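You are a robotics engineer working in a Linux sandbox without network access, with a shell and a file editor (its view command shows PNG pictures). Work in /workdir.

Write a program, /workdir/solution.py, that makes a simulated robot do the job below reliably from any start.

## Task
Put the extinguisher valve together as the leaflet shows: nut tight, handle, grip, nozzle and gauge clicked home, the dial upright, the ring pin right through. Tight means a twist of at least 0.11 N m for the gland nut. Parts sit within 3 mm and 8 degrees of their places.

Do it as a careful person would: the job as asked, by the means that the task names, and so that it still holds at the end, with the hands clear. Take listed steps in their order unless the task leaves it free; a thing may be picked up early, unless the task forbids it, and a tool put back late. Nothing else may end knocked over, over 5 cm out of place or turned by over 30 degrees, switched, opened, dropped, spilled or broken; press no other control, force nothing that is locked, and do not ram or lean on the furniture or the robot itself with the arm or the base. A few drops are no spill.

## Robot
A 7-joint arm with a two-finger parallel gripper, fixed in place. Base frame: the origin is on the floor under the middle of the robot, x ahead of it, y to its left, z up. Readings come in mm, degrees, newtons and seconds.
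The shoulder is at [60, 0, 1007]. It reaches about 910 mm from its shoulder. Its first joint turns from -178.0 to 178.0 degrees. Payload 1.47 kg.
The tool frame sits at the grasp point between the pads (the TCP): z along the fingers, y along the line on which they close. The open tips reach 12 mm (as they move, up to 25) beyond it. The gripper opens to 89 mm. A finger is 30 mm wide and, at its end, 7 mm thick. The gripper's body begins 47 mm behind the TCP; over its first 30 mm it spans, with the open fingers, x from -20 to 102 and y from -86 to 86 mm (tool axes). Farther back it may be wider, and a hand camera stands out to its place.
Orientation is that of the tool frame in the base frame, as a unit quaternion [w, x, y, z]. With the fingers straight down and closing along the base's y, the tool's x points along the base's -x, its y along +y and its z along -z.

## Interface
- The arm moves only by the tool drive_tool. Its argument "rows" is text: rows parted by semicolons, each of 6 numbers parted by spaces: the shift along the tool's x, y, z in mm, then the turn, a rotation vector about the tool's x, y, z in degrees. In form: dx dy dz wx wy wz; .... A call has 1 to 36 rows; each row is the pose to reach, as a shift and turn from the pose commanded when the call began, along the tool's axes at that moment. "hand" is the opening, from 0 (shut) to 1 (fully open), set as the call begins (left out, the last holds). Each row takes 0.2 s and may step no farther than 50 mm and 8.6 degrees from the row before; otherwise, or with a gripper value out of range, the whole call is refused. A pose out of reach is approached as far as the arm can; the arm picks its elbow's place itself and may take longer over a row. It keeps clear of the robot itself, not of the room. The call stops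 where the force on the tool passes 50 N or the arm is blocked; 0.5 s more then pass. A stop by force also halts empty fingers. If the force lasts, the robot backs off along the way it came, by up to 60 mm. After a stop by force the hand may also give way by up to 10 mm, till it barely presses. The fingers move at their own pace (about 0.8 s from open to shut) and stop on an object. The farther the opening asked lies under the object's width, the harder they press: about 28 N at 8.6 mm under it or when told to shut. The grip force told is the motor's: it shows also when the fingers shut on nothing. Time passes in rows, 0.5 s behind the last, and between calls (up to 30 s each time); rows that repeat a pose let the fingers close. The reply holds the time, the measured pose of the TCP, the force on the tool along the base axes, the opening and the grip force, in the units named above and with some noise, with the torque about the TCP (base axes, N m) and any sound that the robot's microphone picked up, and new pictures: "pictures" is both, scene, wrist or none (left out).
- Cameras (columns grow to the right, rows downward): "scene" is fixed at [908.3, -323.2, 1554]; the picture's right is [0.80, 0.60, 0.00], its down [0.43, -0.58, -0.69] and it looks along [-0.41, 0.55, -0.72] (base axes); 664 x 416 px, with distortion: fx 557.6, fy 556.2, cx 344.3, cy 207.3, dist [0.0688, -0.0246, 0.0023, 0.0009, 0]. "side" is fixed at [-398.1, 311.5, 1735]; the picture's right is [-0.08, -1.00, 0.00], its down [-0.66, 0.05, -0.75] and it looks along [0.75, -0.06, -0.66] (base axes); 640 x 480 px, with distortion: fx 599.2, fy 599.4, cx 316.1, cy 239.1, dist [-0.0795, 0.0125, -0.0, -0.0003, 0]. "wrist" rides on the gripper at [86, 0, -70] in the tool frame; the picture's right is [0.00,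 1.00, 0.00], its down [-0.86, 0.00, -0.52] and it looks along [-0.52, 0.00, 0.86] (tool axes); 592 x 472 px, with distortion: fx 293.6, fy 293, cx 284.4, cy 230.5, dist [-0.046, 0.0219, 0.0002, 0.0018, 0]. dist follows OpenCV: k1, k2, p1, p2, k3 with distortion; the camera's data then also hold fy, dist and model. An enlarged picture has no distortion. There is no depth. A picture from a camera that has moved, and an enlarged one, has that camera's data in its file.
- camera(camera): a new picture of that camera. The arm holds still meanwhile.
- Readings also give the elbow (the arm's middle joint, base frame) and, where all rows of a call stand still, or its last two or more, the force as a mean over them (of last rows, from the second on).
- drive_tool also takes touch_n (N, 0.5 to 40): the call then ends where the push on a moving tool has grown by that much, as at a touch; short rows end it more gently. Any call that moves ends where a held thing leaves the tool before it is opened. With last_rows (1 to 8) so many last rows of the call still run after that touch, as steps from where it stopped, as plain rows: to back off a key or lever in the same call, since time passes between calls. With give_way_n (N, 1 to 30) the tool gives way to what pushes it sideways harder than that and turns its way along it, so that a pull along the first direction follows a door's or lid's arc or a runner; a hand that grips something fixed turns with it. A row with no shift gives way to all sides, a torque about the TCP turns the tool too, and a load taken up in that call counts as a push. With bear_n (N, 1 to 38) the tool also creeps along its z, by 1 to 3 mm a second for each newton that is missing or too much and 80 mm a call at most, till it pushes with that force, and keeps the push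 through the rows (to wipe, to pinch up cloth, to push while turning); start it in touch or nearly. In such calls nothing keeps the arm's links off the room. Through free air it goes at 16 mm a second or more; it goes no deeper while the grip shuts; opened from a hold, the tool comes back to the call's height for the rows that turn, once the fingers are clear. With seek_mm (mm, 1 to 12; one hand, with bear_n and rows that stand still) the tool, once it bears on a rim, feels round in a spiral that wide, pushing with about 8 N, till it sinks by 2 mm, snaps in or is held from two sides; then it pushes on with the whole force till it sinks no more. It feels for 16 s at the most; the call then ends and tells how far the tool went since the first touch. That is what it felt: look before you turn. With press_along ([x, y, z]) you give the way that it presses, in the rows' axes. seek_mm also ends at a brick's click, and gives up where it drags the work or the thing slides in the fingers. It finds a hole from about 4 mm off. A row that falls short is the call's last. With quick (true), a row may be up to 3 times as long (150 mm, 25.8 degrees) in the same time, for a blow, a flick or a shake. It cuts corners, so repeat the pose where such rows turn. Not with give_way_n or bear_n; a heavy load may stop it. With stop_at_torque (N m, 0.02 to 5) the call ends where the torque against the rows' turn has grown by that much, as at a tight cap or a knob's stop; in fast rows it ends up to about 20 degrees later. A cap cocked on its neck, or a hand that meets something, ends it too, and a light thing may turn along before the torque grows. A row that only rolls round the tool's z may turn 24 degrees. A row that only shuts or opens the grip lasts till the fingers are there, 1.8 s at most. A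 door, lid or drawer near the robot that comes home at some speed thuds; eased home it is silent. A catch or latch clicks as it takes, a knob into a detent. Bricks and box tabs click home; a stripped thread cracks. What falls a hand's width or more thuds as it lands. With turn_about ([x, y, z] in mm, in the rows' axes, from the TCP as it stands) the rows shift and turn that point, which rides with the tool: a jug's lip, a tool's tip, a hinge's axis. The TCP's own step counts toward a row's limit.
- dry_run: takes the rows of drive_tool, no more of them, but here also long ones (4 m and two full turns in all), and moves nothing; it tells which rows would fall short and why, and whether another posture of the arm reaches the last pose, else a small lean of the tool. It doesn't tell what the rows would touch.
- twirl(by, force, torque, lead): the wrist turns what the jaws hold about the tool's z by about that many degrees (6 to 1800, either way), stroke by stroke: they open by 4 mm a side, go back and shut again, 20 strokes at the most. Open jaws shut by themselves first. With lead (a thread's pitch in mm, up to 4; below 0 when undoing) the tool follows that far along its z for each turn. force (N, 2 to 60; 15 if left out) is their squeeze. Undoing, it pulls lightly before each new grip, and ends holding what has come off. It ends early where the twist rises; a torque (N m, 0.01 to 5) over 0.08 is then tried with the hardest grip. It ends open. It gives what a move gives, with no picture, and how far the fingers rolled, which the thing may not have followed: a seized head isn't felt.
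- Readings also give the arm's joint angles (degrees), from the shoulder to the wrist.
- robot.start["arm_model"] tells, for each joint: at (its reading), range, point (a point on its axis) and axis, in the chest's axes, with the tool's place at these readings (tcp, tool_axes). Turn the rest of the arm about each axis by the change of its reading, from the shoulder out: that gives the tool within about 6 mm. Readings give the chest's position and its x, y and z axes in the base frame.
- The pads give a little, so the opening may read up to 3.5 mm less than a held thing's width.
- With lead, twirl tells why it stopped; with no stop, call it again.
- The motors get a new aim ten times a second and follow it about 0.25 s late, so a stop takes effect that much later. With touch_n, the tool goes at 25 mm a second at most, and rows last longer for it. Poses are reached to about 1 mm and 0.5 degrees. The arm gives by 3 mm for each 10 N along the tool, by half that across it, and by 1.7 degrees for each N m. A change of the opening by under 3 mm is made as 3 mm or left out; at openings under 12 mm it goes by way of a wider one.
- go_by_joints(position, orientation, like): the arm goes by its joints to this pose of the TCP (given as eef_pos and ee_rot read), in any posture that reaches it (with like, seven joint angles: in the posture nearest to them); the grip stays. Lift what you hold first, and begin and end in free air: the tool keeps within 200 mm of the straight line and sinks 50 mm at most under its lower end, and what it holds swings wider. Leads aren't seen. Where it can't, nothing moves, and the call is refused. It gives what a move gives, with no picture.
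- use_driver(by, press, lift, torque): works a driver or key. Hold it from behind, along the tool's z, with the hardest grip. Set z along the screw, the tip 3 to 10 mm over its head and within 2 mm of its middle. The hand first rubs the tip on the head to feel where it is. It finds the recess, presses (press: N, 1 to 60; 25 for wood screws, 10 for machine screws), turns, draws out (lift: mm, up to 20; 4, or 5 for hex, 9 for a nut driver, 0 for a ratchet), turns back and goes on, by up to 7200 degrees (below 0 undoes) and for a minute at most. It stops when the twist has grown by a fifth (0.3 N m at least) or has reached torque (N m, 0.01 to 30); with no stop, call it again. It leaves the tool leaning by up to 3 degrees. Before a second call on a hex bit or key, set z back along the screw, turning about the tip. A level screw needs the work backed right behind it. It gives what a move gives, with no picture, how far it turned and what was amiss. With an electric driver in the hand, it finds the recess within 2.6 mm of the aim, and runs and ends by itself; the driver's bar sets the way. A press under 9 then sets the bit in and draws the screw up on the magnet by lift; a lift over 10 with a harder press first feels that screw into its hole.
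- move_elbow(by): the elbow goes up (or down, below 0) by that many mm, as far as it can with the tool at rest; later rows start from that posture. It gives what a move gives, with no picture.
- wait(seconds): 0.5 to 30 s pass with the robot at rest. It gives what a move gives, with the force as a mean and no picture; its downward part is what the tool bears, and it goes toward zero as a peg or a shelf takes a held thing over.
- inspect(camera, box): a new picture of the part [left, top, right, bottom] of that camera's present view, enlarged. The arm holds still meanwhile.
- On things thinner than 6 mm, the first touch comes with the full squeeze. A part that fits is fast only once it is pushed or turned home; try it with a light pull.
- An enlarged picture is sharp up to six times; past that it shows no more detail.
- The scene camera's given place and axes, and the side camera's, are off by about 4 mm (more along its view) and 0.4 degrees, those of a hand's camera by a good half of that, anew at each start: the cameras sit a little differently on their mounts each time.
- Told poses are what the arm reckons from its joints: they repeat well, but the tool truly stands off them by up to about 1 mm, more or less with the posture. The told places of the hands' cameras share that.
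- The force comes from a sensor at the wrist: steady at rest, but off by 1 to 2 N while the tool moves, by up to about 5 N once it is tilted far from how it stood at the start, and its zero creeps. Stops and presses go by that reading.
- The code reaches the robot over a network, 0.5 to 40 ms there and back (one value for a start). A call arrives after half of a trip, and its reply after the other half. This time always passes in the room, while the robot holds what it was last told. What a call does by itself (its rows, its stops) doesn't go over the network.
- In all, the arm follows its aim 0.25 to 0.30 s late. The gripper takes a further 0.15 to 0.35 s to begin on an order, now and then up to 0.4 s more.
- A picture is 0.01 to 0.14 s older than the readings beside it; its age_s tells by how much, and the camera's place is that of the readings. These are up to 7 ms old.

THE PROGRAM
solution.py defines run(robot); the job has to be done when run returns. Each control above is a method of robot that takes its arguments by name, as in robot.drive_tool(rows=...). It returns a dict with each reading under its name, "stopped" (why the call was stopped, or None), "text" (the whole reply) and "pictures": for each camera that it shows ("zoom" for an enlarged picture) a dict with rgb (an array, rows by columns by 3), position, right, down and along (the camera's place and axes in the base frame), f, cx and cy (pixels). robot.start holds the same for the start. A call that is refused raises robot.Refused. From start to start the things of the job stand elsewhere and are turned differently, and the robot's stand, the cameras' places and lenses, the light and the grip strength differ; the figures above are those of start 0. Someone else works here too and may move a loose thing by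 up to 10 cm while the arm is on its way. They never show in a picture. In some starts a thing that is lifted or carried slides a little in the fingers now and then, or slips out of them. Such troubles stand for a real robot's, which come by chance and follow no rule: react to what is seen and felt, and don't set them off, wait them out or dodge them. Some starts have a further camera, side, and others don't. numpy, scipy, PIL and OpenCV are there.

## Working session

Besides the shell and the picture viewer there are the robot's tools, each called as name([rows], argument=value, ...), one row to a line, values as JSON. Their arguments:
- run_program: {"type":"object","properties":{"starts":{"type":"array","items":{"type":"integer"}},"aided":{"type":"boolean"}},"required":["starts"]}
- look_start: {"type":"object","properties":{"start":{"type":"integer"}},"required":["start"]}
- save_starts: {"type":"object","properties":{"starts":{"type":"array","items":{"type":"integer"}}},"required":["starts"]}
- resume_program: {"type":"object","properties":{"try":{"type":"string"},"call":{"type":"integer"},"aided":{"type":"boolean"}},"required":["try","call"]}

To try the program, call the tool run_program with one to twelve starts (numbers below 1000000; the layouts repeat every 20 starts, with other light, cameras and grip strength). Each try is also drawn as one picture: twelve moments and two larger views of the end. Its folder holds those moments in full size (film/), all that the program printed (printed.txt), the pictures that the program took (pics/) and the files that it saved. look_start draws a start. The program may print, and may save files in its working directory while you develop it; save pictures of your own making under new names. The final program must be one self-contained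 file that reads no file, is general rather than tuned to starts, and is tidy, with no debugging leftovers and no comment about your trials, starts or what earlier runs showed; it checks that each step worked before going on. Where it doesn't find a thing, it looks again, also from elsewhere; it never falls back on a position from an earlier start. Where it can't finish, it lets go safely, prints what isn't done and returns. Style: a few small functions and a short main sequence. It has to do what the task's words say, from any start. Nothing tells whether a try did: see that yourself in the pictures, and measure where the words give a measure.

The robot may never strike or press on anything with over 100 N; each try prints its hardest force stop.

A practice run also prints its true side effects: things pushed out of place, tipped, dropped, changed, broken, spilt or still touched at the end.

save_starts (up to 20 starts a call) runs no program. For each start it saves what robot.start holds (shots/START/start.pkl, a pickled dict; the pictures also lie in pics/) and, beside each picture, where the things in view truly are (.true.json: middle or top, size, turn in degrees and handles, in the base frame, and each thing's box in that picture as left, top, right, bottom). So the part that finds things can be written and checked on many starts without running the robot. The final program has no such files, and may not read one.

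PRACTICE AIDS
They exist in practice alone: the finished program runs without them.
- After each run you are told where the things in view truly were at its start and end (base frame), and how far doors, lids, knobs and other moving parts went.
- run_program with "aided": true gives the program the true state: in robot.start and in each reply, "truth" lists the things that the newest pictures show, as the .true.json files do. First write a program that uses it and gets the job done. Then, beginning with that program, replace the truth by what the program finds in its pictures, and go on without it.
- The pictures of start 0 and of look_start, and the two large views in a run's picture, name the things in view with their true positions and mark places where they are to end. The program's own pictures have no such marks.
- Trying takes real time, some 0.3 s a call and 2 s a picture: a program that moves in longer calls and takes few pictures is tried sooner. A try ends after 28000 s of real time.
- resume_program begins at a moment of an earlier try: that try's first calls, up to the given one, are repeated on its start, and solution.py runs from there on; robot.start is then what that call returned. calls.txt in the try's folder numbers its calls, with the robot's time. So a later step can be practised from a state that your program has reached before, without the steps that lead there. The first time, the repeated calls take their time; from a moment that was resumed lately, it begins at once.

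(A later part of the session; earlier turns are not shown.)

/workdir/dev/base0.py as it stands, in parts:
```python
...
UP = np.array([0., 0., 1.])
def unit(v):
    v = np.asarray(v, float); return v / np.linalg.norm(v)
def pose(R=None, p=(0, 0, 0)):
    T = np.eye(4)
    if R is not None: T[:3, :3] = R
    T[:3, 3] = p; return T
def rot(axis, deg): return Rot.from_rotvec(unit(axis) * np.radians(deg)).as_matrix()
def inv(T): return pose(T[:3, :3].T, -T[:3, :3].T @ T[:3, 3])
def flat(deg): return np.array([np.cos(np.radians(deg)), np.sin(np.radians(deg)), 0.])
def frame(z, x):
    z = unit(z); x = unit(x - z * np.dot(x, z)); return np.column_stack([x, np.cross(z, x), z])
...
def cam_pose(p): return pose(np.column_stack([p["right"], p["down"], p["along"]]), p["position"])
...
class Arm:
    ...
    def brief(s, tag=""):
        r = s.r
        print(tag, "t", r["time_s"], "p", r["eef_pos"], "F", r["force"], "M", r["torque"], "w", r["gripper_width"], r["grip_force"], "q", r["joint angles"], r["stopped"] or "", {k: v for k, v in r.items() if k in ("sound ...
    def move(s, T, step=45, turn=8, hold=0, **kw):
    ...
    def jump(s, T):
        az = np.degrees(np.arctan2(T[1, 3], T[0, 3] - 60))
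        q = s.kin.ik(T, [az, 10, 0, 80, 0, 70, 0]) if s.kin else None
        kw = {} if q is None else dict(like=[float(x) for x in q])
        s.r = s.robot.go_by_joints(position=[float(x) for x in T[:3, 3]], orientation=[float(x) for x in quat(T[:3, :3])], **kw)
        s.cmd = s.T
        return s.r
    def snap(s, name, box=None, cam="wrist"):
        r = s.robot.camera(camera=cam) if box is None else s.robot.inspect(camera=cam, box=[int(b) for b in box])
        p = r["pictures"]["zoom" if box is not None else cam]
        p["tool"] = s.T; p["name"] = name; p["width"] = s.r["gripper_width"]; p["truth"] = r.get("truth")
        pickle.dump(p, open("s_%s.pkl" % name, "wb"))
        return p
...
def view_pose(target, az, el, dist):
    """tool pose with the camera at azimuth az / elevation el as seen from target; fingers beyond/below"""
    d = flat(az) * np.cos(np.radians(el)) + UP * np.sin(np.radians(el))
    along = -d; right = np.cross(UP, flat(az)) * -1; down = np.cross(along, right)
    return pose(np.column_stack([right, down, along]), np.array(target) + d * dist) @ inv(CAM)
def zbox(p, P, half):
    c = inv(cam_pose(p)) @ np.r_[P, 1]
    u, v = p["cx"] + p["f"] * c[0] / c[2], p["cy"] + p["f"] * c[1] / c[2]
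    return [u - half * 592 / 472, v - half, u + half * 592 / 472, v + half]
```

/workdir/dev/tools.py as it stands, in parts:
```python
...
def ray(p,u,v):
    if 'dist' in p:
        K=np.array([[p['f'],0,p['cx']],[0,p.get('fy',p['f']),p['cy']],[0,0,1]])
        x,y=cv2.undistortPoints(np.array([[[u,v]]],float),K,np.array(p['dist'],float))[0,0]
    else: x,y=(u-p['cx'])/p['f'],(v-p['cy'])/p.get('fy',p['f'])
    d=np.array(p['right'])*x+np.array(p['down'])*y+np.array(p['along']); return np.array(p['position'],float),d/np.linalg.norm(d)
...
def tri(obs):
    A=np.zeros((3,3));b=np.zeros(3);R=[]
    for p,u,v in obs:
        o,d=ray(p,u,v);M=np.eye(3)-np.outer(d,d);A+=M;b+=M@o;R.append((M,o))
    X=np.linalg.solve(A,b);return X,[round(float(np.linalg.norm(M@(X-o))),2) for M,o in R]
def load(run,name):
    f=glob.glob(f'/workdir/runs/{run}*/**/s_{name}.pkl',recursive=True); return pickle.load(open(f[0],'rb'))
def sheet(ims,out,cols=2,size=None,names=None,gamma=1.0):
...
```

```bash
cd /workdir; python3 -c "
import sys; sys.path.insert(0,'dev')
from tools import *
L=lambda n:load('005',n)
sheet([L('leaf%d'%i)['rgb'][::-1,::-1] for i in [6,5,4,3,1,0]],'v/a.png',cols=3)
sheet([L(n+'z') for n in ['s0','s1','n1','ga0','ga1','ga2','z0','z1','z2','p0','p1','k1']],'v/b.png',cols=4,gamma=0.7,size=(480,383))
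"
```

```text
Traceback (most recent call last):
  File "<string>", line 6, in <module>
    sheet([L(n+'z') for n in ['s0','s1','n1','ga0','ga1','ga2','z0','z1','z2','p0','p1','k1']],'v/b.png',cols=4,gamma=0.7,size=(480,383))
           ~^^^^^^^
  File "<string>", line 4, in <lambda>
    L=lambda n:load('005',n)
               ~~~~^^^^^^^^^
  File "/workdir/dev/tools.py", line 17, in load
    f=glob.glob(f'/workdir/runs/{run}*/**/s_{name}.pkl',recursive=True); return pickle.load(open(f[0],'rb'))
                                                                                                 ~^^^
IndexError: list index out of range
```

View /workdir/v/a.png

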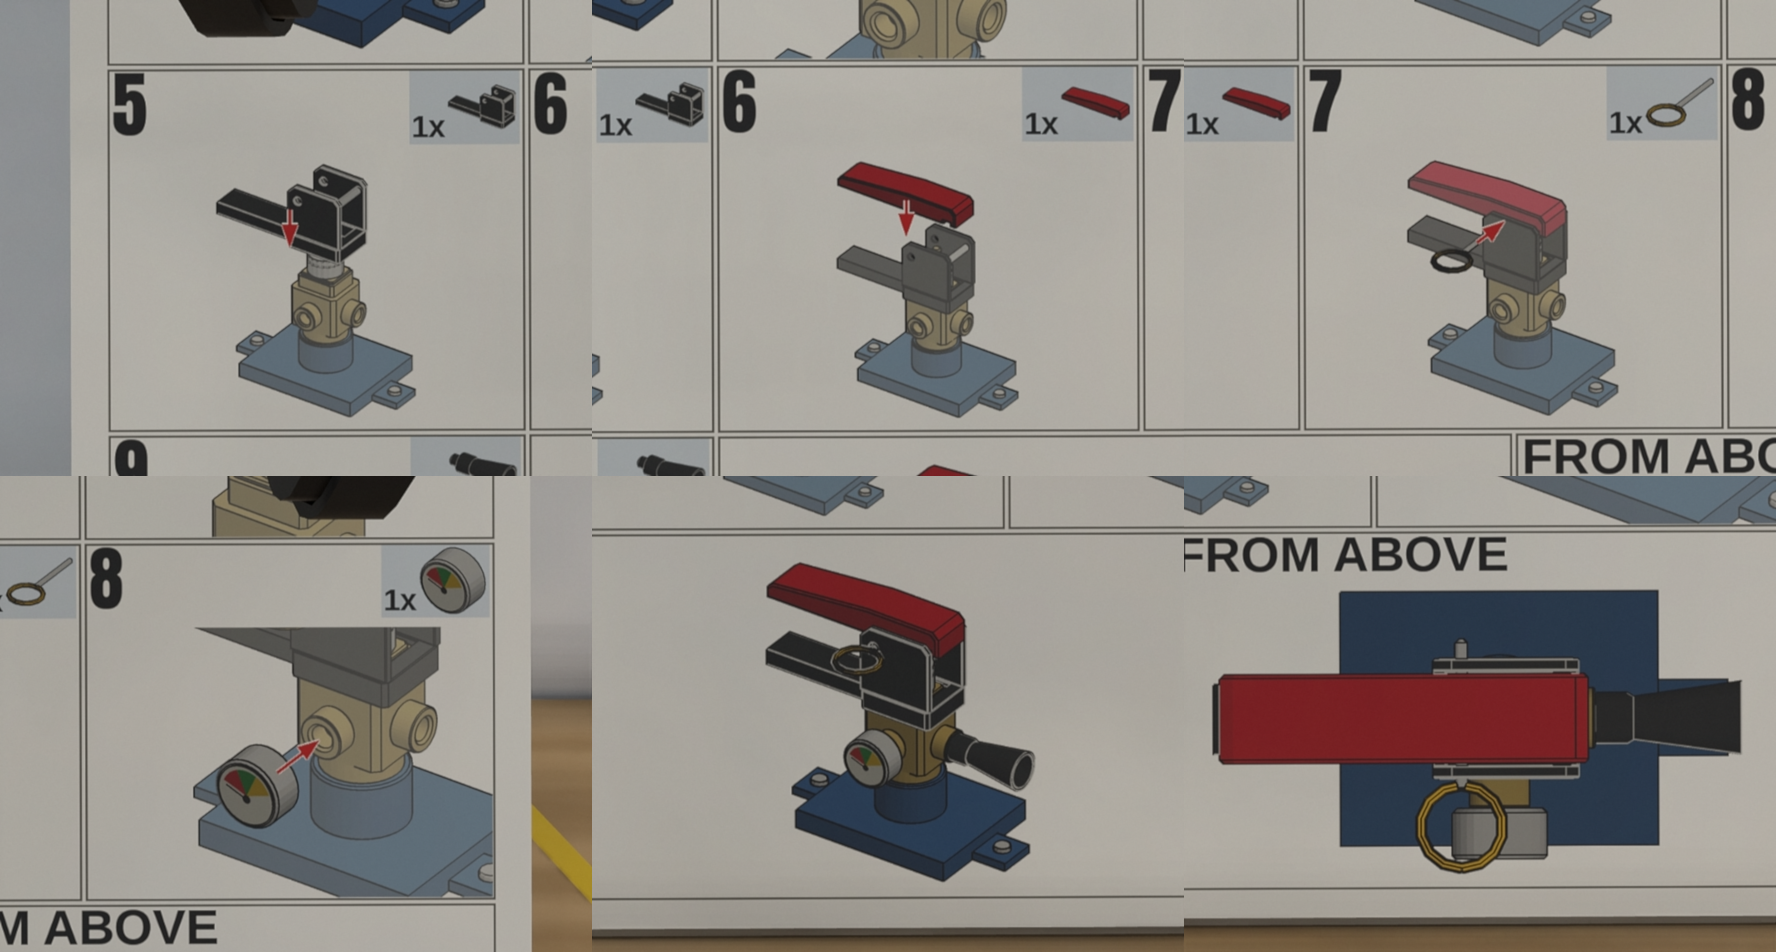

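View /workdir/v/b.png

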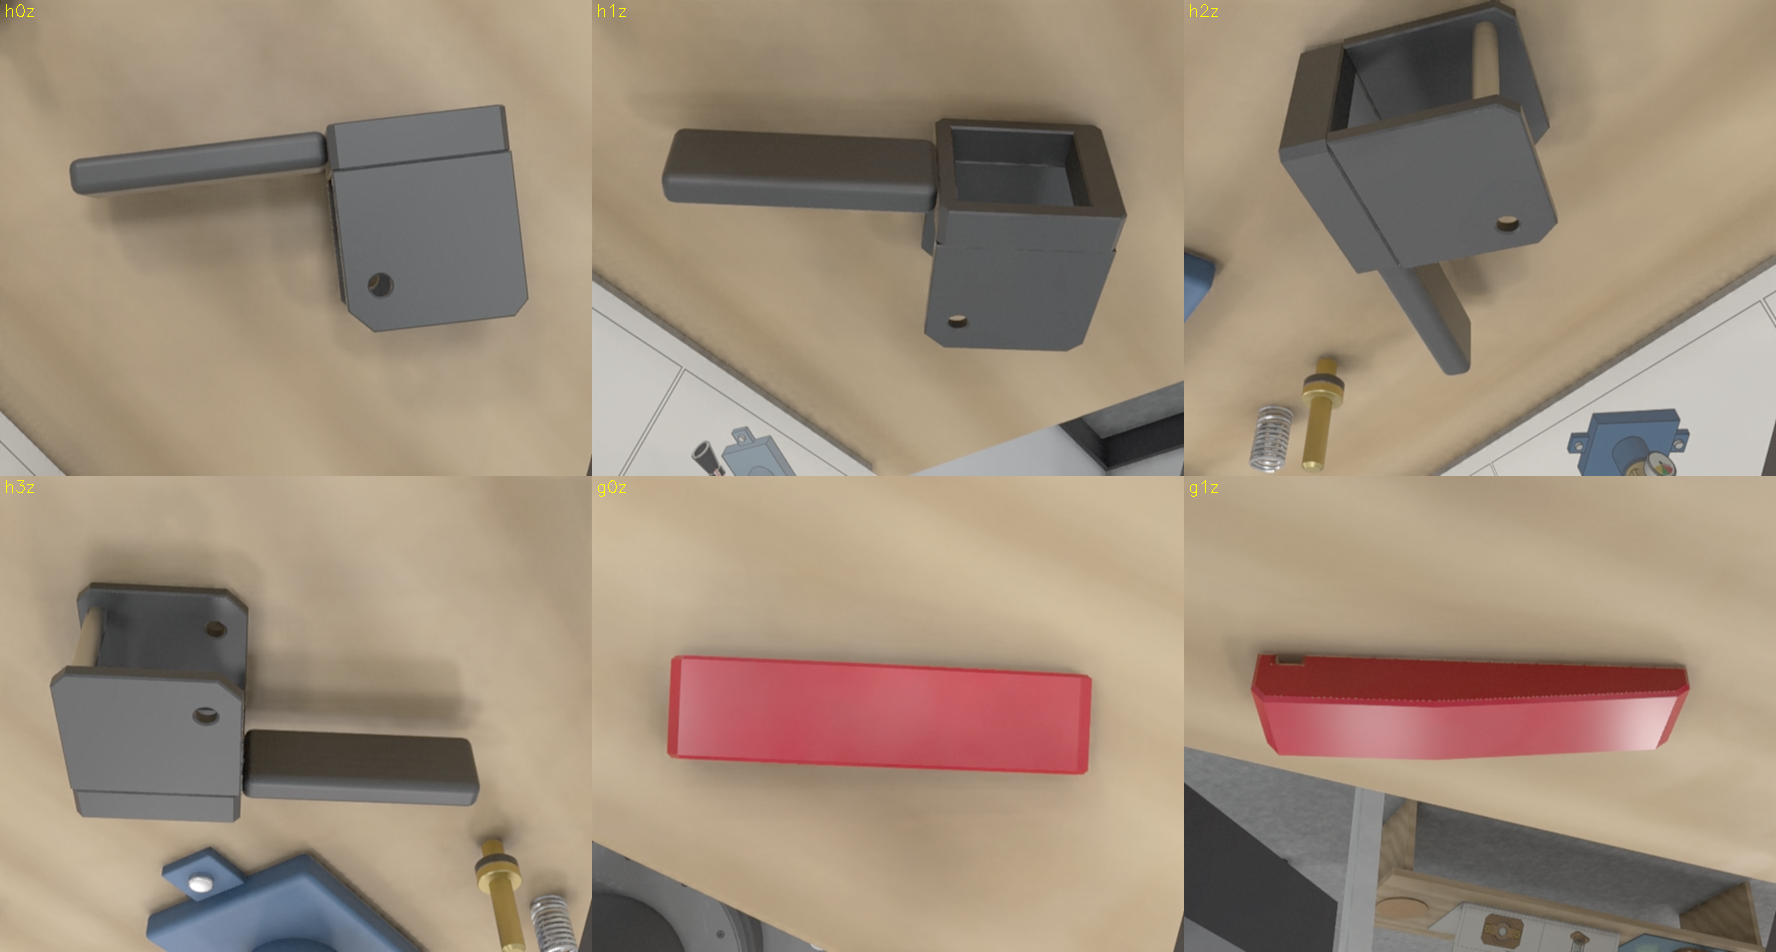

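```bash
cd /workdir; python3 -c "
import sys; sys.path.insert(0,'dev')
from tools import *
L=lambda n:load('005',n)
sheet([L(n+'z') for n in ['s0','s1','n1','ga0','ga1','ga2','z0','z1','z2','p0','g4','k1']],'v/b.png',cols=4,gamma=0.7,size=(480,383))
"
```

```text
(no output)
```

View /workdir/v/b.png

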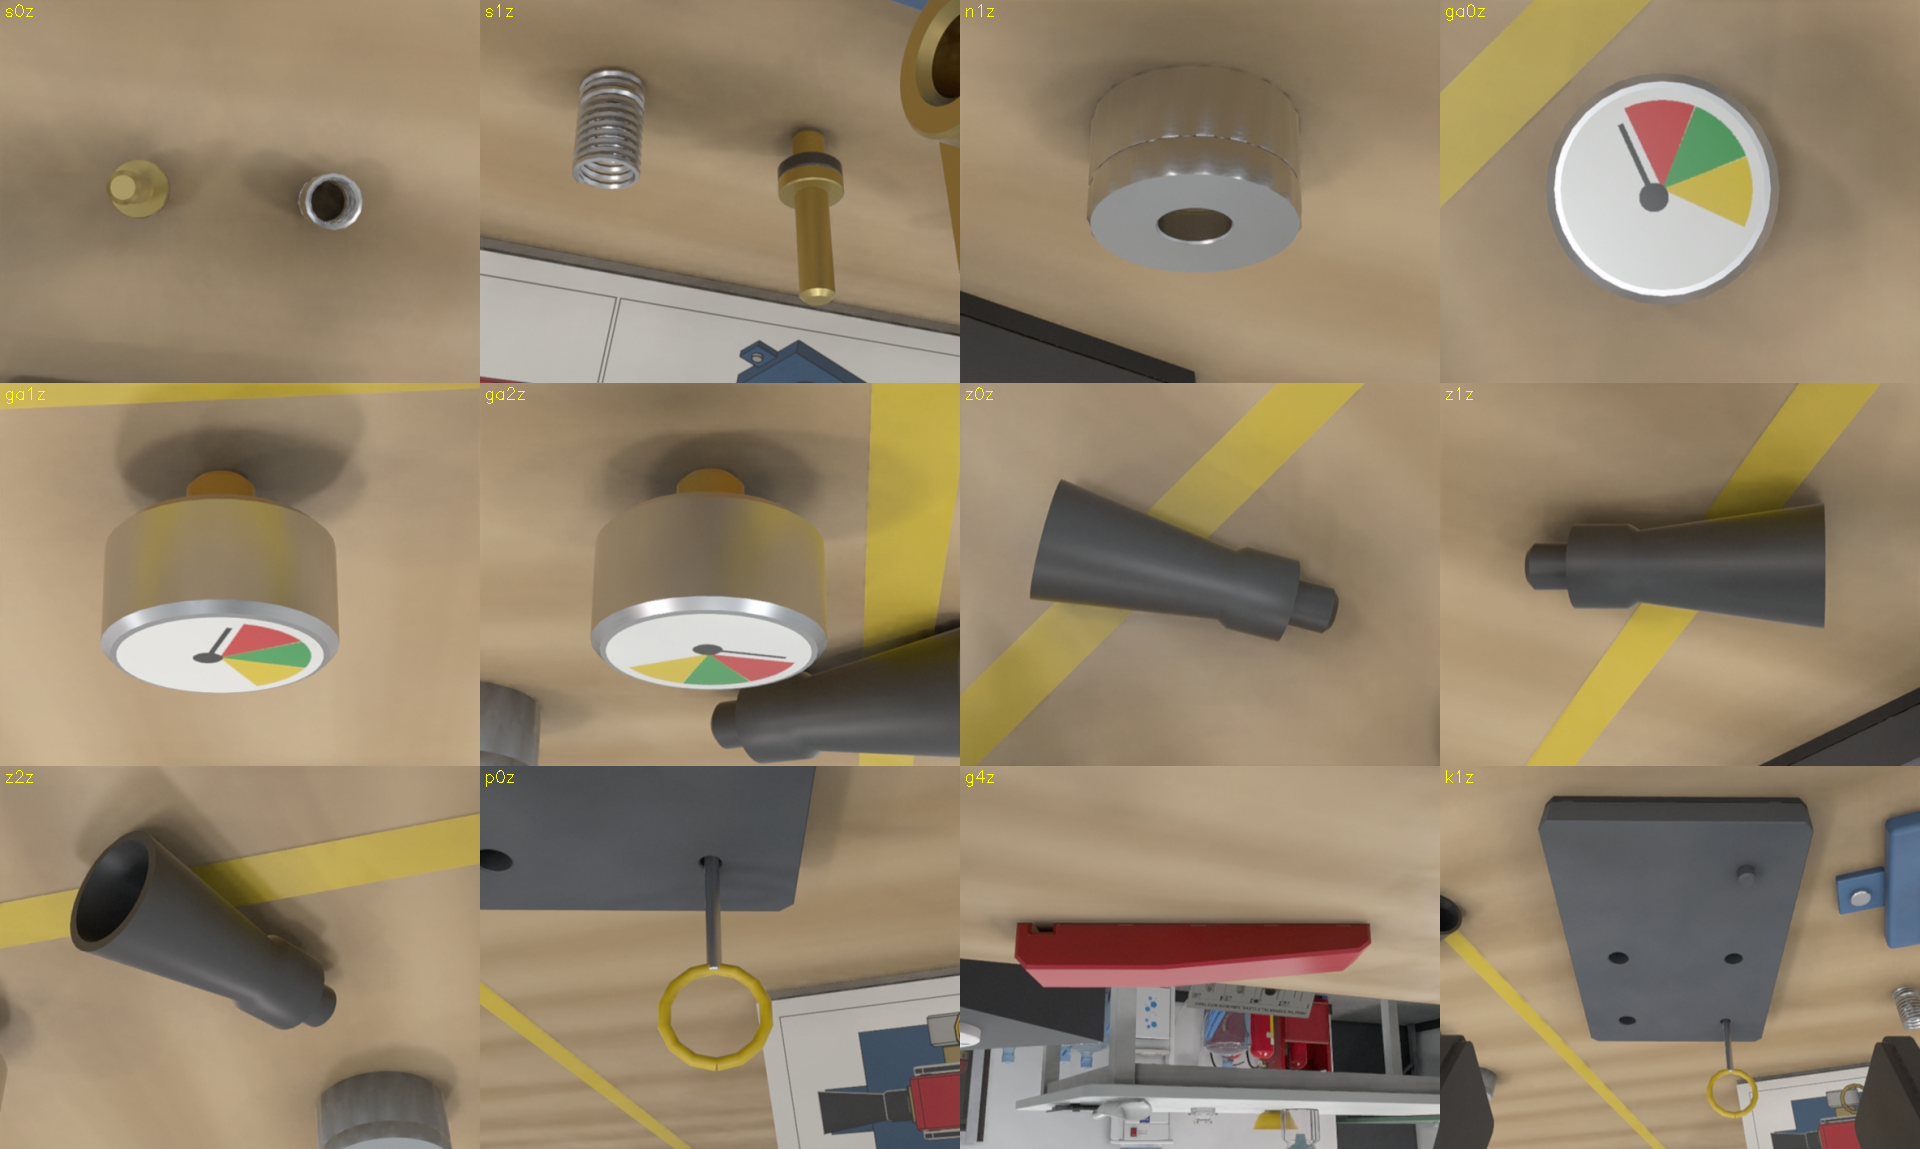

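```bash
cd /workdir; cat > dev/m1.py <<'EOF'
import sys; sys.path.insert(0,'dev')
from tools import *
L=lambda n:load('004',n); M=lambda n:load('005',n)
b0,b1,b2,b3,b4=[L('b%dz'%i) for i in range(5)]
neck=tri([(b0,369,324),(b1,280,356),(b2,303,265),(b3,205,261),(b4,304,357)]);print('neck',neck)
bl=tri([(b0,171,87),(b3,408,167),(b4,237,80)]);br=tri([(b0,537,87),(b3,53,166)]);print(bl,br)
X=bl[0]-br[0];X[2]=0;X/=np.linalg.norm(X);Y=np.cross([0,0,1],X);O=np.r_[neck[0][:2],750];R=np.array([X,Y,[0,0,1]])
print('yaw',np.degrees(np.arctan2(X[1],X[0])))
loc=lambda P:R@(P-O)
def T(n,*o): r=tri(o);print(n,loc(r[0]),r[1])
def PL(n,p,u,v,ax,val):
    o,d=ray(p,u,v);o=loc(o);d=R@d;print(n,o+d*(val-o[ax])/d[ax])
print(loc(bl[0]),loc(br[0]))
T('jig corner -x+y',(b3,79,51),(b0,483,167),(b1,188,215))
T('jig corner +x+y',(b3,377,52),(b0,217,167),(b1,155,8))
T('jig corner -x-y',(b3,95,272),(b1,383,215))
PL('gport',b0,367,155,1,-27);PL('nport',b1,280,192,0,30)
T('top +x-y a',(b0,297,227),(b1,342,255));T('top -x-y',(b0,439,228),(b2,232,150))
for uv in [(187,260),(200,238),(353,224),(372,231),(418,404),(408,426),(254,468),(235,458)]: PL('blocktop',b4,*uv,2,836)
for uv in [(205,275),(215,259),(344,232),(360,240),(399,398),(388,415),(259,443),(245,432)]: PL('sh',b4,*uv,2,845)
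for uv in [(243,357),(366,357),(254,357),(357,357)]: PL('neck',b4,*uv,2,neck[0][2]-750)
EOF
sed -i 's/2,836/2,86/; s/2,845/2,95/' dev/m1.py; python3 dev/m1.py
```

```text
neck (array([546.18, 141.93, 845.64]), [1.21, 1.98, 2.62, 2.08, 1.26])
(array([589.58,  98.48, 755.12]), [1.68, 2.7, 1.23]) (array([502.78, 185.99, 755.64]), [2.02, 2.02])
yaw -45.232282621299
[61.41  0.21  5.12] [-61.85   0.21   5.64]
jig corner -x+y [-49.84  39.73   7.75] [1.25, 1.18, 0.79]
jig corner +x+y [49.05 39.38  5.94] [2.7, 2.05, 1.11]
jig corner -x-y [-52.16 -38.31   6.93] [0.71, 0.71]
gport [  1.75 -27.    58.41]
nport [30.    1.69 60.1 ]
top +x-y a [ 20.51 -15.87  74.78] [0.38, 0.38]
top -x-y [-18.1  -19.16  75.66] [1.53, 1.53]
blocktop [21.98 16.2  86.  ]
blocktop [25.14 13.   86.  ]
blocktop [ 20.65 -13.64  86.  ]
blocktop [ 18.6  -16.56  86.  ]
blocktop [-12.86 -16.61  86.  ]
blocktop [-16.15 -13.92  86.  ]
blocktop [-16.38  14.14  86.  ]
blocktop [-13.83  16.92  86.  ]
sh [18.69 13.03 95.  ]
sh [20.86 10.72 95.  ]
sh [ 19.71 -11.39  95.  ]
sh [ 17.72 -13.65  95.  ]
sh [ -9.61 -13.2   95.  ]
sh [-11.9  -10.69  95.  ]
sh [-10.92  11.46  95.  ]
sh [-8.53 13.27 95.  ]
neck [ 3.79 10.33 95.64]
neck [-1.47 -9.58 95.64]
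neck [ 3.32  8.55 95.64]
neck [-1.08 -8.13 95.64]
```

```bash
cd /workdir; cat > dev/vis0.py <<'EOF'
import numpy as np, cv2
from scipy.spatial.transform import Rotation as Rot
from scipy.spatial import ConvexHull
from base0 import *
X, Y, Z = np.eye(3)
def apply(T, P): return P @ T[:3, :3].T + T[:3, 3]
def around(axis, n):
    F = frame(axis, np.eye(3)[np.argmin(np.abs(axis))]); a = (np.arange(n) + .5) * 2 * np.pi / n
    return np.outer(np.cos(a), F[:, 0]) + np.outer(np.sin(a), F[:, 1])
def octagon(x0, x1, y0, y1, c):
    if not c: return [(x0, y0), (x1, y0), (x1, y1), (x0, y1)]
    return [(x0 + c, y0), (x1 - c, y0), (x1, y0 + c), (x1, y1 - c), (x1 - c, y1), (x0 + c, y1), (x0, y1 - c), (x0, y0 + c)]
class Shape:
    def __init__(s, pitch=2.03):
        s.pitch = pitch; s.E = np.zeros((0, 8)); s.solids = []
    def add(s, P, T, r=0., slope=0.):
        n = len(P); rows = lambda k: np.column_stack([P, np.broadcast_to(T, (n, 3)), k * r * np.ones(n), k * slope * np.ones(n)])
        s.E = np.vstack([s.E, rows(1)] + ([rows(-1)] if np.any(r) else []))
    def line(s, a, b, r0=0., r1=0.):
        a, b = np.array(a, float), np.array(b, float); L = np.linalg.norm(b - a); n = int(L / s.pitch)
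        if n:
            t = (np.arange(n) + .5) / n
            s.add(a + np.outer(t, b - a), unit(b - a), r0 + t * (r1 - r0), (r1 - r0) / L)
    def circle(s, c, axis, r, tube=0.):
        d = around(axis, max(12, int(6.3 * r / s.pitch)))
        s.add(np.array(c) + r * d, np.cross(axis, d), tube); return s
    def solid(s, pts):
        eq = ConvexHull(pts).equations
        s.solids.append(eq[np.unique(eq.round(3), axis=0, return_index=True)[1]])
    def prism(s, prof, lo, hi, axis=2, sharp=True):
        A, B = [np.insert(np.array(prof, float), axis, v, axis=1) for v in (lo, hi)]
        for i in range(len(A) * sharp):
            s.line(A[i - 1], A[i]); s.line(B[i - 1], B[i]); s.line(A[i], B[i])
        s.solid(np.vstack([A, B])); return s
    def lathe(s, segs, o=(0, 0, 0), axis=Z):
        d = around(axis, 16); o = np.array(o, float)
        for z0, r0, z1, r1, ends in segs:
            a, b = o + axis * z0, o + axis * z1
            s.line(a, b, r0, r1); s.solid(np.vstack([a + r0 * d, b + r1 * d]))
            if ends & 1: s.circle(a, axis, r0)
            if ends & 2: s.circle(b, axis, r1)
        return s
    def outline(s, eye):
        P, T, r, k = s.E[:, :3], s.E[:, 3:6], s.E[:, 6:7], s.E[:, 7:8]
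        side = np.cross(T, eye - P); side /= np.linalg.norm(side, axis=1, keepdims=True) + 1e-9
        return P + r * side, T + k * side
    def hides(s, P, eye, shrink=.25):
        hit = np.zeros(len(P), bool)
        for eq in s.solids:
            gap = P @ eq[:, :3].T + eq[:, 3] + shrink; rate = (eye - P) @ eq[:, :3].T
            t = -gap / np.where(np.abs(rate) < 1e-9, 1e-9, rate)
            hit |= np.maximum(np.where(rate < 0, t, 0).max(1), 0) < np.where(rate >= 0, t, 1).min(1)
        return hit
class View:
    def __init__(s, p):
        s.rgb = p["rgb"]; s.f = p["f"]; s.c = np.array([p["cx"], p["cy"]])
        s.told = cam_pose(p); s.told[:3, :3] = Rot.from_matrix(s.told[:3, :3]).as_matrix(); s.T = s.told.copy()
        s.img = np.sqrt(s.rgb.astype(np.float32) + 8); s.blur = {}; s.tool = p.get("tool"); s.width = p.get("width")
    def project(s, P):
        c = (P - s.T[:3, 3]) @ s.T[:3, :3]; return s.c + s.f * c[..., :2] / c[..., 2:], c[..., 2]
    def sample(s, uv, sigma):
        k = round(max(.8, sigma) * 2) / 2
        if k not in s.blur: s.blur[k] = cv2.GaussianBlur(s.img, (0, 0), k)
        uv = uv.astype(np.float32); return cv2.remap(s.blur[k], uv[..., 0], uv[..., 1], cv2.INTER_LINEAR, borderMode=cv2.BORDER_REPLICATE)
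def visible(shape, T, v, others=()):
    eye = apply(inv(T), v.T[:3, 3]); P, D = shape.outline(eye); W = apply(T, P)
    uv, z = v.project(W); h, w = v.rgb.shape[:2]
    ok = (z > 10) & (uv[:, 0] > 3) & (uv[:, 0] < w - 4) & (uv[:, 1] > 3) & (uv[:, 1] < h - 4)
    ok[ok] = ~shape.hides(P[ok], eye)
    for o, To in others: ok[ok] = ~o.hides(apply(inv(To), W[ok]), apply(inv(To), v.T[:3, 3]), -1)
    t = v.project(apply(T, P + .1 * D))[0] - uv
    ok &= np.linalg.norm(t, axis=1) * z / v.f > .025
    t /= np.linalg.norm(t, axis=1, keepdims=True) + 1e-12
    return ok, W, uv, t, z
def match(shape, T, v, reach, others=()):
    ok, W, uv, t, z = visible(shape, T, v, others)
    W, uv, t, z = W[ok], uv[ok], t[ok], z[ok]; n = t[:, ::-1] * [1, -1]
    if not len(W): return None
    scale = v.f / np.median(z); R = max(reach * scale, 2.5); K = 8; step = R / K
    s = np.arange(-K - 2, K + 3) * step
    grid = uv[:, None] + s[None, :, None] * n[:, None]
    span = max(1.5, .35 * scale)
    prof = sum(v.sample(grid + k * span * t[:, None], .7 * step) for k in (-1, 0, 1)) / 3
    g = np.linalg.norm(prof[:, 2:] - prof[:, :-2], axis=2) / (2 * step) * max(1, .7 * step)
    peak = (g[:, 1:-1] >= g[:, 2:]) & (g[:, 1:-1] > g[:, :-2])
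    val = np.where(peak, np.sqrt(g[:, 1:-1]), 0) * np.exp(-.7 * (s[2:-2] / R) ** 2)
    j = val.argmax(1); i = np.arange(len(j)); a, b, c = g[i, j], g[i, j + 1], g[i, j + 2]
    off = s[j + 2] + step * np.clip(.5 * (a - c) / np.minimum(a - 2 * b + c, -1e-6), -.5, .5)
    w = peak[i, j] * np.clip((b - .04) / .2, 0, 1)
    return dict(idx=np.flatnonzero(ok), W=W, uv=uv + off[:, None] * n, n=n, w=w, mm=z / v.f, off=off * z / v.f)
def nudge(d): return pose(Rot.from_rotvec(np.radians(d[3:])).as_matrix(), d[:3])
def draw(items, v, gamma=.7, k=1):
    im = cv2.resize((255 * (v.rgb / 255.) ** gamma).astype(np.uint8), None, fx=k, fy=k)
    for shape, T in items:
        ok, W, uv, t, z = visible(shape, T, v, [o for o in items if o[0] is not shape])
        for p in uv[ok]: cv2.circle(im, tuple(int(x) for x in ((p + .5) * k - .5) * 16), 14, (0, 255, 0), -1, cv2.LINE_AA, 4)
    return im
def dimfit(builder, par, free, T, views, E, fitE=False, reaches=(3, 2, 1.5, 1, .7, .5, .4), sig=(9, 9, 9, 9, 9, 9), pv=0.0):
    """dev: pose + dimensions (+ hand-eye, + per-view shift)"""
    par = dict(par); sh = np.zeros((len(views), 3))
    for reach in reaches:
        for i, v in enumerate(views): v.T = pose(None, sh[i]) @ v.told @ E
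        S = builder(**par); Ms = [match(S, T, v, reach) for v in views]
        alt = []
        for k in free:
            for e in (1e-3, -1e-3):
                S2 = builder(**{**par, k: par[k] + e})
                if len(S2.E) == len(S.E): break
            alt.append((S2.E - S.E) / e)
        E0 = S.E.copy(); nf = len(free)
        def res(x, full=False):
            S.E = E0 + sum(a * y for a, y in zip(alt, x[12:12 + nf])); T2 = pose(nudge(x[:6])[:3, :3] @ T[:3, :3], T[:3, 3] + x[:3]); out = []
            for i, (v, m) in enumerate(zip(views, Ms)):
                v.T = pose(None, sh[i] + x[12 + nf + 3 * i:][:3]) @ v.told @ E @ nudge(x[6:12])
                P = S.outline(apply(inv(T2), v.T[:3, 3]))[0][m["idx"]]
                out.append(((v.project(apply(T2, P))[0] - m["uv"]) * m["n"]).sum(1) * m["mm"] * m["w"])
            if full: return out, T2
            return np.concatenate(out + [x[:6] / sig * .1, x[6:12] * (.03 if fitE else 1e3), x[12:12 + nf] * .2, (sh.ravel() + x[12 + nf:]) * (pv and .5 / pv or 1e3)])
        x = least_squares(res, np.zeros(12 + nf + 3 * len(views)), loss="soft_l1" if reach > 1.9 else "cauchy", f_scale=reach / 4, max_nfev=10).x
        out, T = res(x, True); E = E @ nudge(x[6:12]); sh += x[12 + nf:].reshape(-1, 3)
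        for k, y in zip(free, x[12:]): par[k] += y
    for i, v in enumerate(views): v.T = pose(None, sh[i]) @ v.told @ E
    print("rms", [round(float(np.median(np.abs(o[m["w"] > .5]))), 3) for o, m in zip(out, Ms)], "E", E[:3, 3], np.degrees(Rot.from_matrix(E[:3, :3]).as_rotvec()), "shift", sh.ravel() if pv else "")
    print("pose", T[:3, 3], Rot.from_matrix(T[:3, :3]).as_euler("ZYX", degrees=True)); print({k: round(float(par[k]), 2) for k in free})
    return par, T, E
EOF
cat > dev/m2.py <<'EOF'
import sys; sys.path.insert(0,'dev')
from tools import *
from vis0 import *
L=lambda n:View(load('004',n))
def body(jx=50,jy=39,jz=12,cr=18,cz=34,bx0=-18,bx1=22,by=18,bc=3,bz0=42,bz1=76,sx0=-14,sx1=18,sy=14,sc=2,sz=84,nr=10.5,nz=96,ni=8.5,pr=10,pz=59,py=27,px=31,pi=5,gx=2,ex=69,ey=11,ez=4):
    S=Shape()
    S.prism(octagon(-jx,jx,-jy,jy,0),0,jz).prism(octagon(-ex,ex,-ey,ey,0),0,ez)
    S.lathe([(jz,cr,cz,cr,2),(cz,15,bz0,15,0),(sz,nr,nz,nr,2)]).circle((0,0,nz),Z,ni)
    S.prism(octagon(bx0,bx1,-by,by,bc),bz0,bz1).prism(octagon(sx0,sx1,-sy,sy,sc),bz1-1,sz)
    S.lathe([(by-1,pr,py,pr,2)],(gx,0,pz),-Y).circle((gx,-py,pz),Y,pi)
    S.lathe([(bx1-1,pr,px,pr,2)],(0,0,pz),X).circle((px,0,pz),X,pi)
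    return S
import inspect
dflt=lambda f:{k:v.default for k,v in inspect.signature(f).parameters.items()}
if __name__=='__main__':
    V=[L('b%dz'%i) for i in range(5)]
    T=pose(rot(Z,-45.2),[546.2,141.9,750]);par=dflt(body)
    par,T,E=dimfit(body,par,[],T,V,np.eye(4),True,reaches=(4,3,2,1.5),sig=(9,9,9,.01,.01,9))
    par,T,E=dimfit(body,par,list(par),T,V,E,True,reaches=(2,2,1.5,1.5,1,1,.7,.5),sig=(9,9,.01,.01,.01,9),pv=.5)
    pickle.dump((par,T,E),open('dev/body.pkl','wb'))
    sheet([draw([(body(**par),T)],v) for v in V],'v/a.png',cols=3)
EOF
time python3 dev/m2.py
```

```text
rms [0.389, 0.384, 0.523, 0.444, 0.324] E [-1.13 -4.27 -2.92] [-1.16  0.68  0.16] shift 
pose [544.27 142.53 750.63] [-45.1   -0.09  -0.64]
{}
rms [0.077, 0.077, 0.061, 0.107, 0.042] E [ 1.33  0.87 -1.84] [-0.03  0.18 -0.2 ] shift [-0.08  0.19  0.03  0.07 -0.59 -0.01 -0.03 -0.01  0.01 -0.01 -0.04 -0.52  0.28  0.02 -0.4 ]
pose [545.19 141.72 750.63] [-45.11  -0.01  -0.09]
{'jx': 49.07, 'jy': 39.25, 'jz': 9.82, 'cr': 19.13, 'cz': 35.56, 'bx0': -19.84, 'bx1': 19.75, 'by': 17.85, 'bc': 2.99, 'bz0': 44.79, 'bz1': 76.51, 'sx0': -14.96, 'sx1': 14.49, 'sy': 13.92, 'sc': 0.17, 'sz': 86.01, 'nr': 10.7, 'nz': 97.62, 'ni': 8.2, 'pr': 9.32, 'pz': 59.89, 'py': 27.27, 'px': 29.39, 'pi': 4.58, 'gx': -0.04, 'ex': 71.03, 'ey': 11.85, 'ez': 3.89}
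real	0m12.106s
user	0m14.556s
sys	0m0.319s
```

View /workdir/v/a.png

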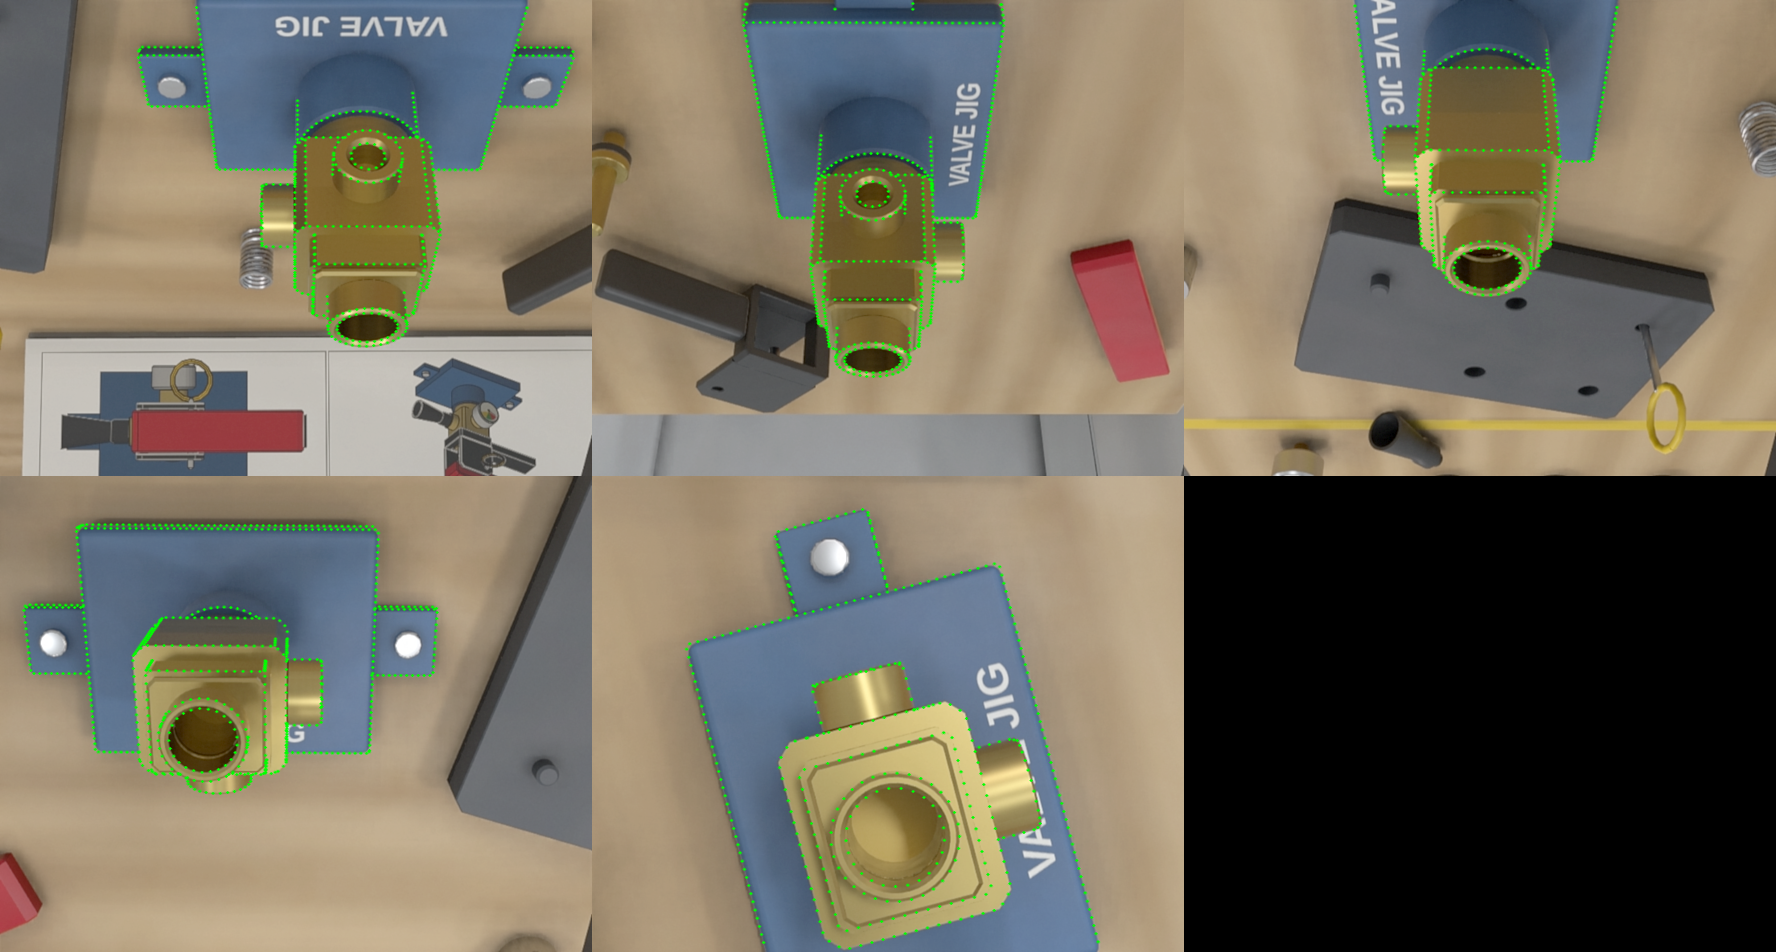

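```bash
cd /workdir; cat > dev/e3.py <<'EOF'
def run(robot):
    a = Arm(robot)
    B = np.array([545, 142, 815.])
    def shot(name, P, az, el, dist, size):
        T = view_pose(P, az, el, dist)
        try:
            a.jump(pose(T[:3, :3], [T[0, 3], T[1, 3], max(T[2, 3], 0) + 60]))
        except robot.Refused as e:
            print(name, "refused", e); return
        a.move(T, hold=2)
        a.snap(name, [284-size*293/dist*1.25, 230-size*293/dist, 284+size*293/dist*1.25, 230+size*293/dist])
        a.move(pose(T[:3, :3], T[:3, 3] + UP * 60))
    for i, (az, el, d) in enumerate([(135,59,170),(135,59,340),(45,59,170),(45,59,340),(315,59,170),(315,59,340),(240,59,170),(240,59,340),(270,20,150),(225,10,160)]):
        shot("c%d" % i, B, az, el, d, 45 if d < 200 else 70)
    T = pose(frame(-UP, flat(45)), [430, 20, 800])
    a.jump(pose(T[:3, :3], T[:3, 3] + UP * 100)); a.move(T)
    for w in (1, .75, .5, .35, .2, .1, 0):
        a.move(T, hold=5, hand=w)
        a.snap("f%d" % (w * 100), [100, 230, 470, 470] if w > .4 else [200, 230, 370, 370])
        a.move(pose(T[:3, :3], [430, 20, 780]))
        r = a.move(pose(T[:3, :3], [430, 20, 755]), step=1, touch_n=2)
        a.brief("touch %g" % w)
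        if w == 0: print(r["text"]); print(r.keys())
        a.move(T)
    for i, (z, x, w) in enumerate([(-UP, flat(20), 1), (-UP, flat(110), 1), (-UP, flat(110), .3)]):
        a.jump(pose(frame(z, x), [560, -120, 900])); a.move(a.cmd, hold=4, hand=w)
        p = a.snap("tmp", cam="scene")
        a.snap("hand%d" % i, zbox(p, [560, -120, 1010], 130), cam="scene")
        p = a.snap("tmp", cam="side")
        a.snap("handb%d" % i, zbox(p, [560, -120, 1010], 130), cam="side")
EOF
cat dev/base0.py dev/e3.py > solution.py
```

```text
(no output)
```

run_program(starts=[2], aided=true)

```text
start 2: the program ran to its end; ended at 101 s after 95 calls; force stops 0; side effects: none; picture: runs/006_start2/film.png
truly, at the start (base frame, mm): valve spring middle [642.0, 187.0, 762.0], turned 7.0 degrees; valve stem middle [606.0, 221.0, 772.0], turned -73.0 degrees; ring pin middle [702.0, 92.0, 791.0], turned -62.0 degrees; gland nut middle [533.0, -40.0, 758.0], turned 146.0 degrees; carrying handle middle [516.0, 294.0, 769.0], turned -173.0 degrees; squeeze grip middle [363.0, 154.0, 758.0], turned 158.0 degrees; pressure gauge middle [683.0, -148.0, 762.0], turned -45.0 degrees; nozzle middle [719.0, -86.0, 759.0], turned -79.0 degrees; valve parts holder middle [661.0, 36.0, 762.0], turned -62.0 degrees
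truly, at the end (base frame, mm): valve spring middle [642.0, 187.0, 762.0], turned 7.0 degrees; valve stem middle [606.0, 221.0, 772.0], turned -73.0 degrees; ring pin middle [702.0, 92.0, 791.0], turned -62.0 degrees; gland nut middle [533.0, -40.0, 758.0], turned 146.0 degrees; carrying handle middle [516.0, 294.0, 769.0], turned -173.0 degrees; squeeze grip middle [363.0, 154.0, 758.0], turned 158.0 degrees; pressure gauge middle [683.0, -148.0, 762.0], turned -45.0 degrees; nozzle middle [719.0, -86.0, 759.0], turned -79.0 degrees; valve parts holder middle [661.0, 36.0, 762.0], turned -62.0 degrees; tap bonnet middle [786.0, -126.0, 759.0], turned 135.0 degrees; tap bonnet middle [836.0, -76.0, 759.0], turned 135.0 degrees; tap plunger middle [839.0, -165.0, 773.0], turned 135.0 degrees; tap plunger middle [882.0, -122.0, 773.0], turned 135.0 degrees; tap spring middle [885.0, -211.0, 767.0], turned 135.0 degrees; tap bonnet middle [885.0, -27.0, 759.0], turned 135.0 degrees; tap plunger middle [924.0, -80.0, 773.0], turned 135.0 degrees
, 769.6] F [0.1, 0.2, 0.2] M [-0.04, -0.02, -0.01] w 66.7 0.1 q [5.3, 5.3, -2.1, 149.7, 0.2, 25.0, -41.9] stopped in row 12: the force on the tool changed by as much as was asked; the commanded pose now lies on the row's line, as far along as the tool got 
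touch 0.5 t 65.8 p [429.7, 20.4, 773.7] F [0.0, 0.3, 0.3] M [-0.05, 0.01, -0.01] w 45.0 0.0 q [5.2, 4.5, -2.0, 149.7, 0.1, 25.7, -41.8] stopped in row 9: the force on the tool changed by as much as was asked; the commanded pose now lies on the row's line, as far along as the tool got 
touch 0.35 t 71.7 p [430.2, 19.8, 775.0] F [-0.1, 0.2, 0.6] M [-0.02, 0.0, 0.0] w 30.7 0.0 q [5.1, 4.3, -2.1, 149.6, 1.1, 26.0, -42.9] stopped in row 8: the force on the tool changed by as much as was asked; the commanded pose now lies on the row's line, as far along as the tool got 
touch 0.2 t 77.3 p [430.2, 19.8, 775.4] F [-0.2, 0.1, 0.3] M [-0.03, -0.02, -0.01] w 18.0 0.1 q [5.2, 4.3, -2.0, 149.4, -0.3, 26.5, -41.5] stopped in row 7: the force on the tool changed by as much as was asked; the commanded pose now lies on the row's line, as far along as the tool got 
touch 0.1 t 83.0 p [429.6, 20.4, 775.1] F [0.0, 0.1, 0.4] M [-0.02, 0.03, -0.01] w 8.1 0.0 q [5.2, 4.1, -1.9, 149.9, 0.0, 25.8, -41.7] stopped in row 7: the force on the tool changed by as much as was asked; the commanded pose now lies on the row's line, as far along as the tool got 
touch 0 t 88.7 p [430.0, 19.5, 774.3] F [-0.1, 0.1, 0.1] M [-0.04, -0.01, 0.0] w 0.0 22.6 q [4.9, 4.4, -1.9, 149.5, 0.8, 26.1, -42.5] stopped in row 8: the force on the tool changed by as much as was asked; the commanded pose now lies on the row's line, as far along as the tool got 
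time_s: 88.7
eef_pos: [430.0, 19.5, 774.3]
ee_rot: [-0.002, 0.924, 0.382, 0.0]
force: [-0.1, 0.1, 0.1]
torque: [-0.04, -0.01, 0.0]
gripper_width: 0.0
grip_force: 22.6
joint angles: [4.9, 4.4, -1.9, 149.5, 0.8, 26.1, -42.5]
elbow: [135.0, 5.0, 1295.0]
joints allow a turn about the tool's z of: [220.0, -130.0]
chest position: [-0.0, 0.1, 1007.0]
chest axes: [[1.0, 0.0, 0.0], [0.0, 1.0, 0.0], [0.0, 0.0, 1.0]]
stopped in row 8: the force on the tool changed by as much as was asked; the commanded pose now lies on the row's line, as far along as the tool got
dict_keys(['stopped', 'text', 'time_s', 'eef_pos', 'ee_rot', 'force', 'torque', 'gripper_width', 'grip_force', 'joint angles', 'elbow', "joints allow a turn about the tool's z of", 'chest position', 'chest axes', 'stopped in row 8', 'truth', 'pictures'])
```

```bash
cd /workdir; head -c 500 runs/006_start2/printed.txt; python3 -c "
import sys; sys.path.insert(0,'dev')
from tools import *
L=lambda n:load('006',n)
sheet([L(n) for n in ['hand0','hand1','hand2','handb0','handb1','handb2','f100','f35','f0']],'v/b.png',cols=3,gamma=0.6,size=(560,400))
"
```

```text
touch 1 t 52.9 p [430.7, 20.0, 762.5] F [-0.1, 0.2, 1.1] M [-0.07, -0.06, -0.01] w 88.7 0.0 q [5.2, 6.8, -2.1, 149.5, 1.5, 23.7, -43.2] stopped in row 19: the force on the tool changed by as much as was asked; the commanded pose now lies on the row's line, as far along as the tool got 
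touch 0.75 t 59.7 p [430.1, 20.2, 769.6] F [0.1, 0.2, 0.2] M [-0.04, -0.02, -0.01] w 66.7 0.1 q [5.3, 5.3, -2.1, 149.7, 0.2, 25.0, -41.9] stopped in row 12: the force on the tool changed by as much as was asked; t
```

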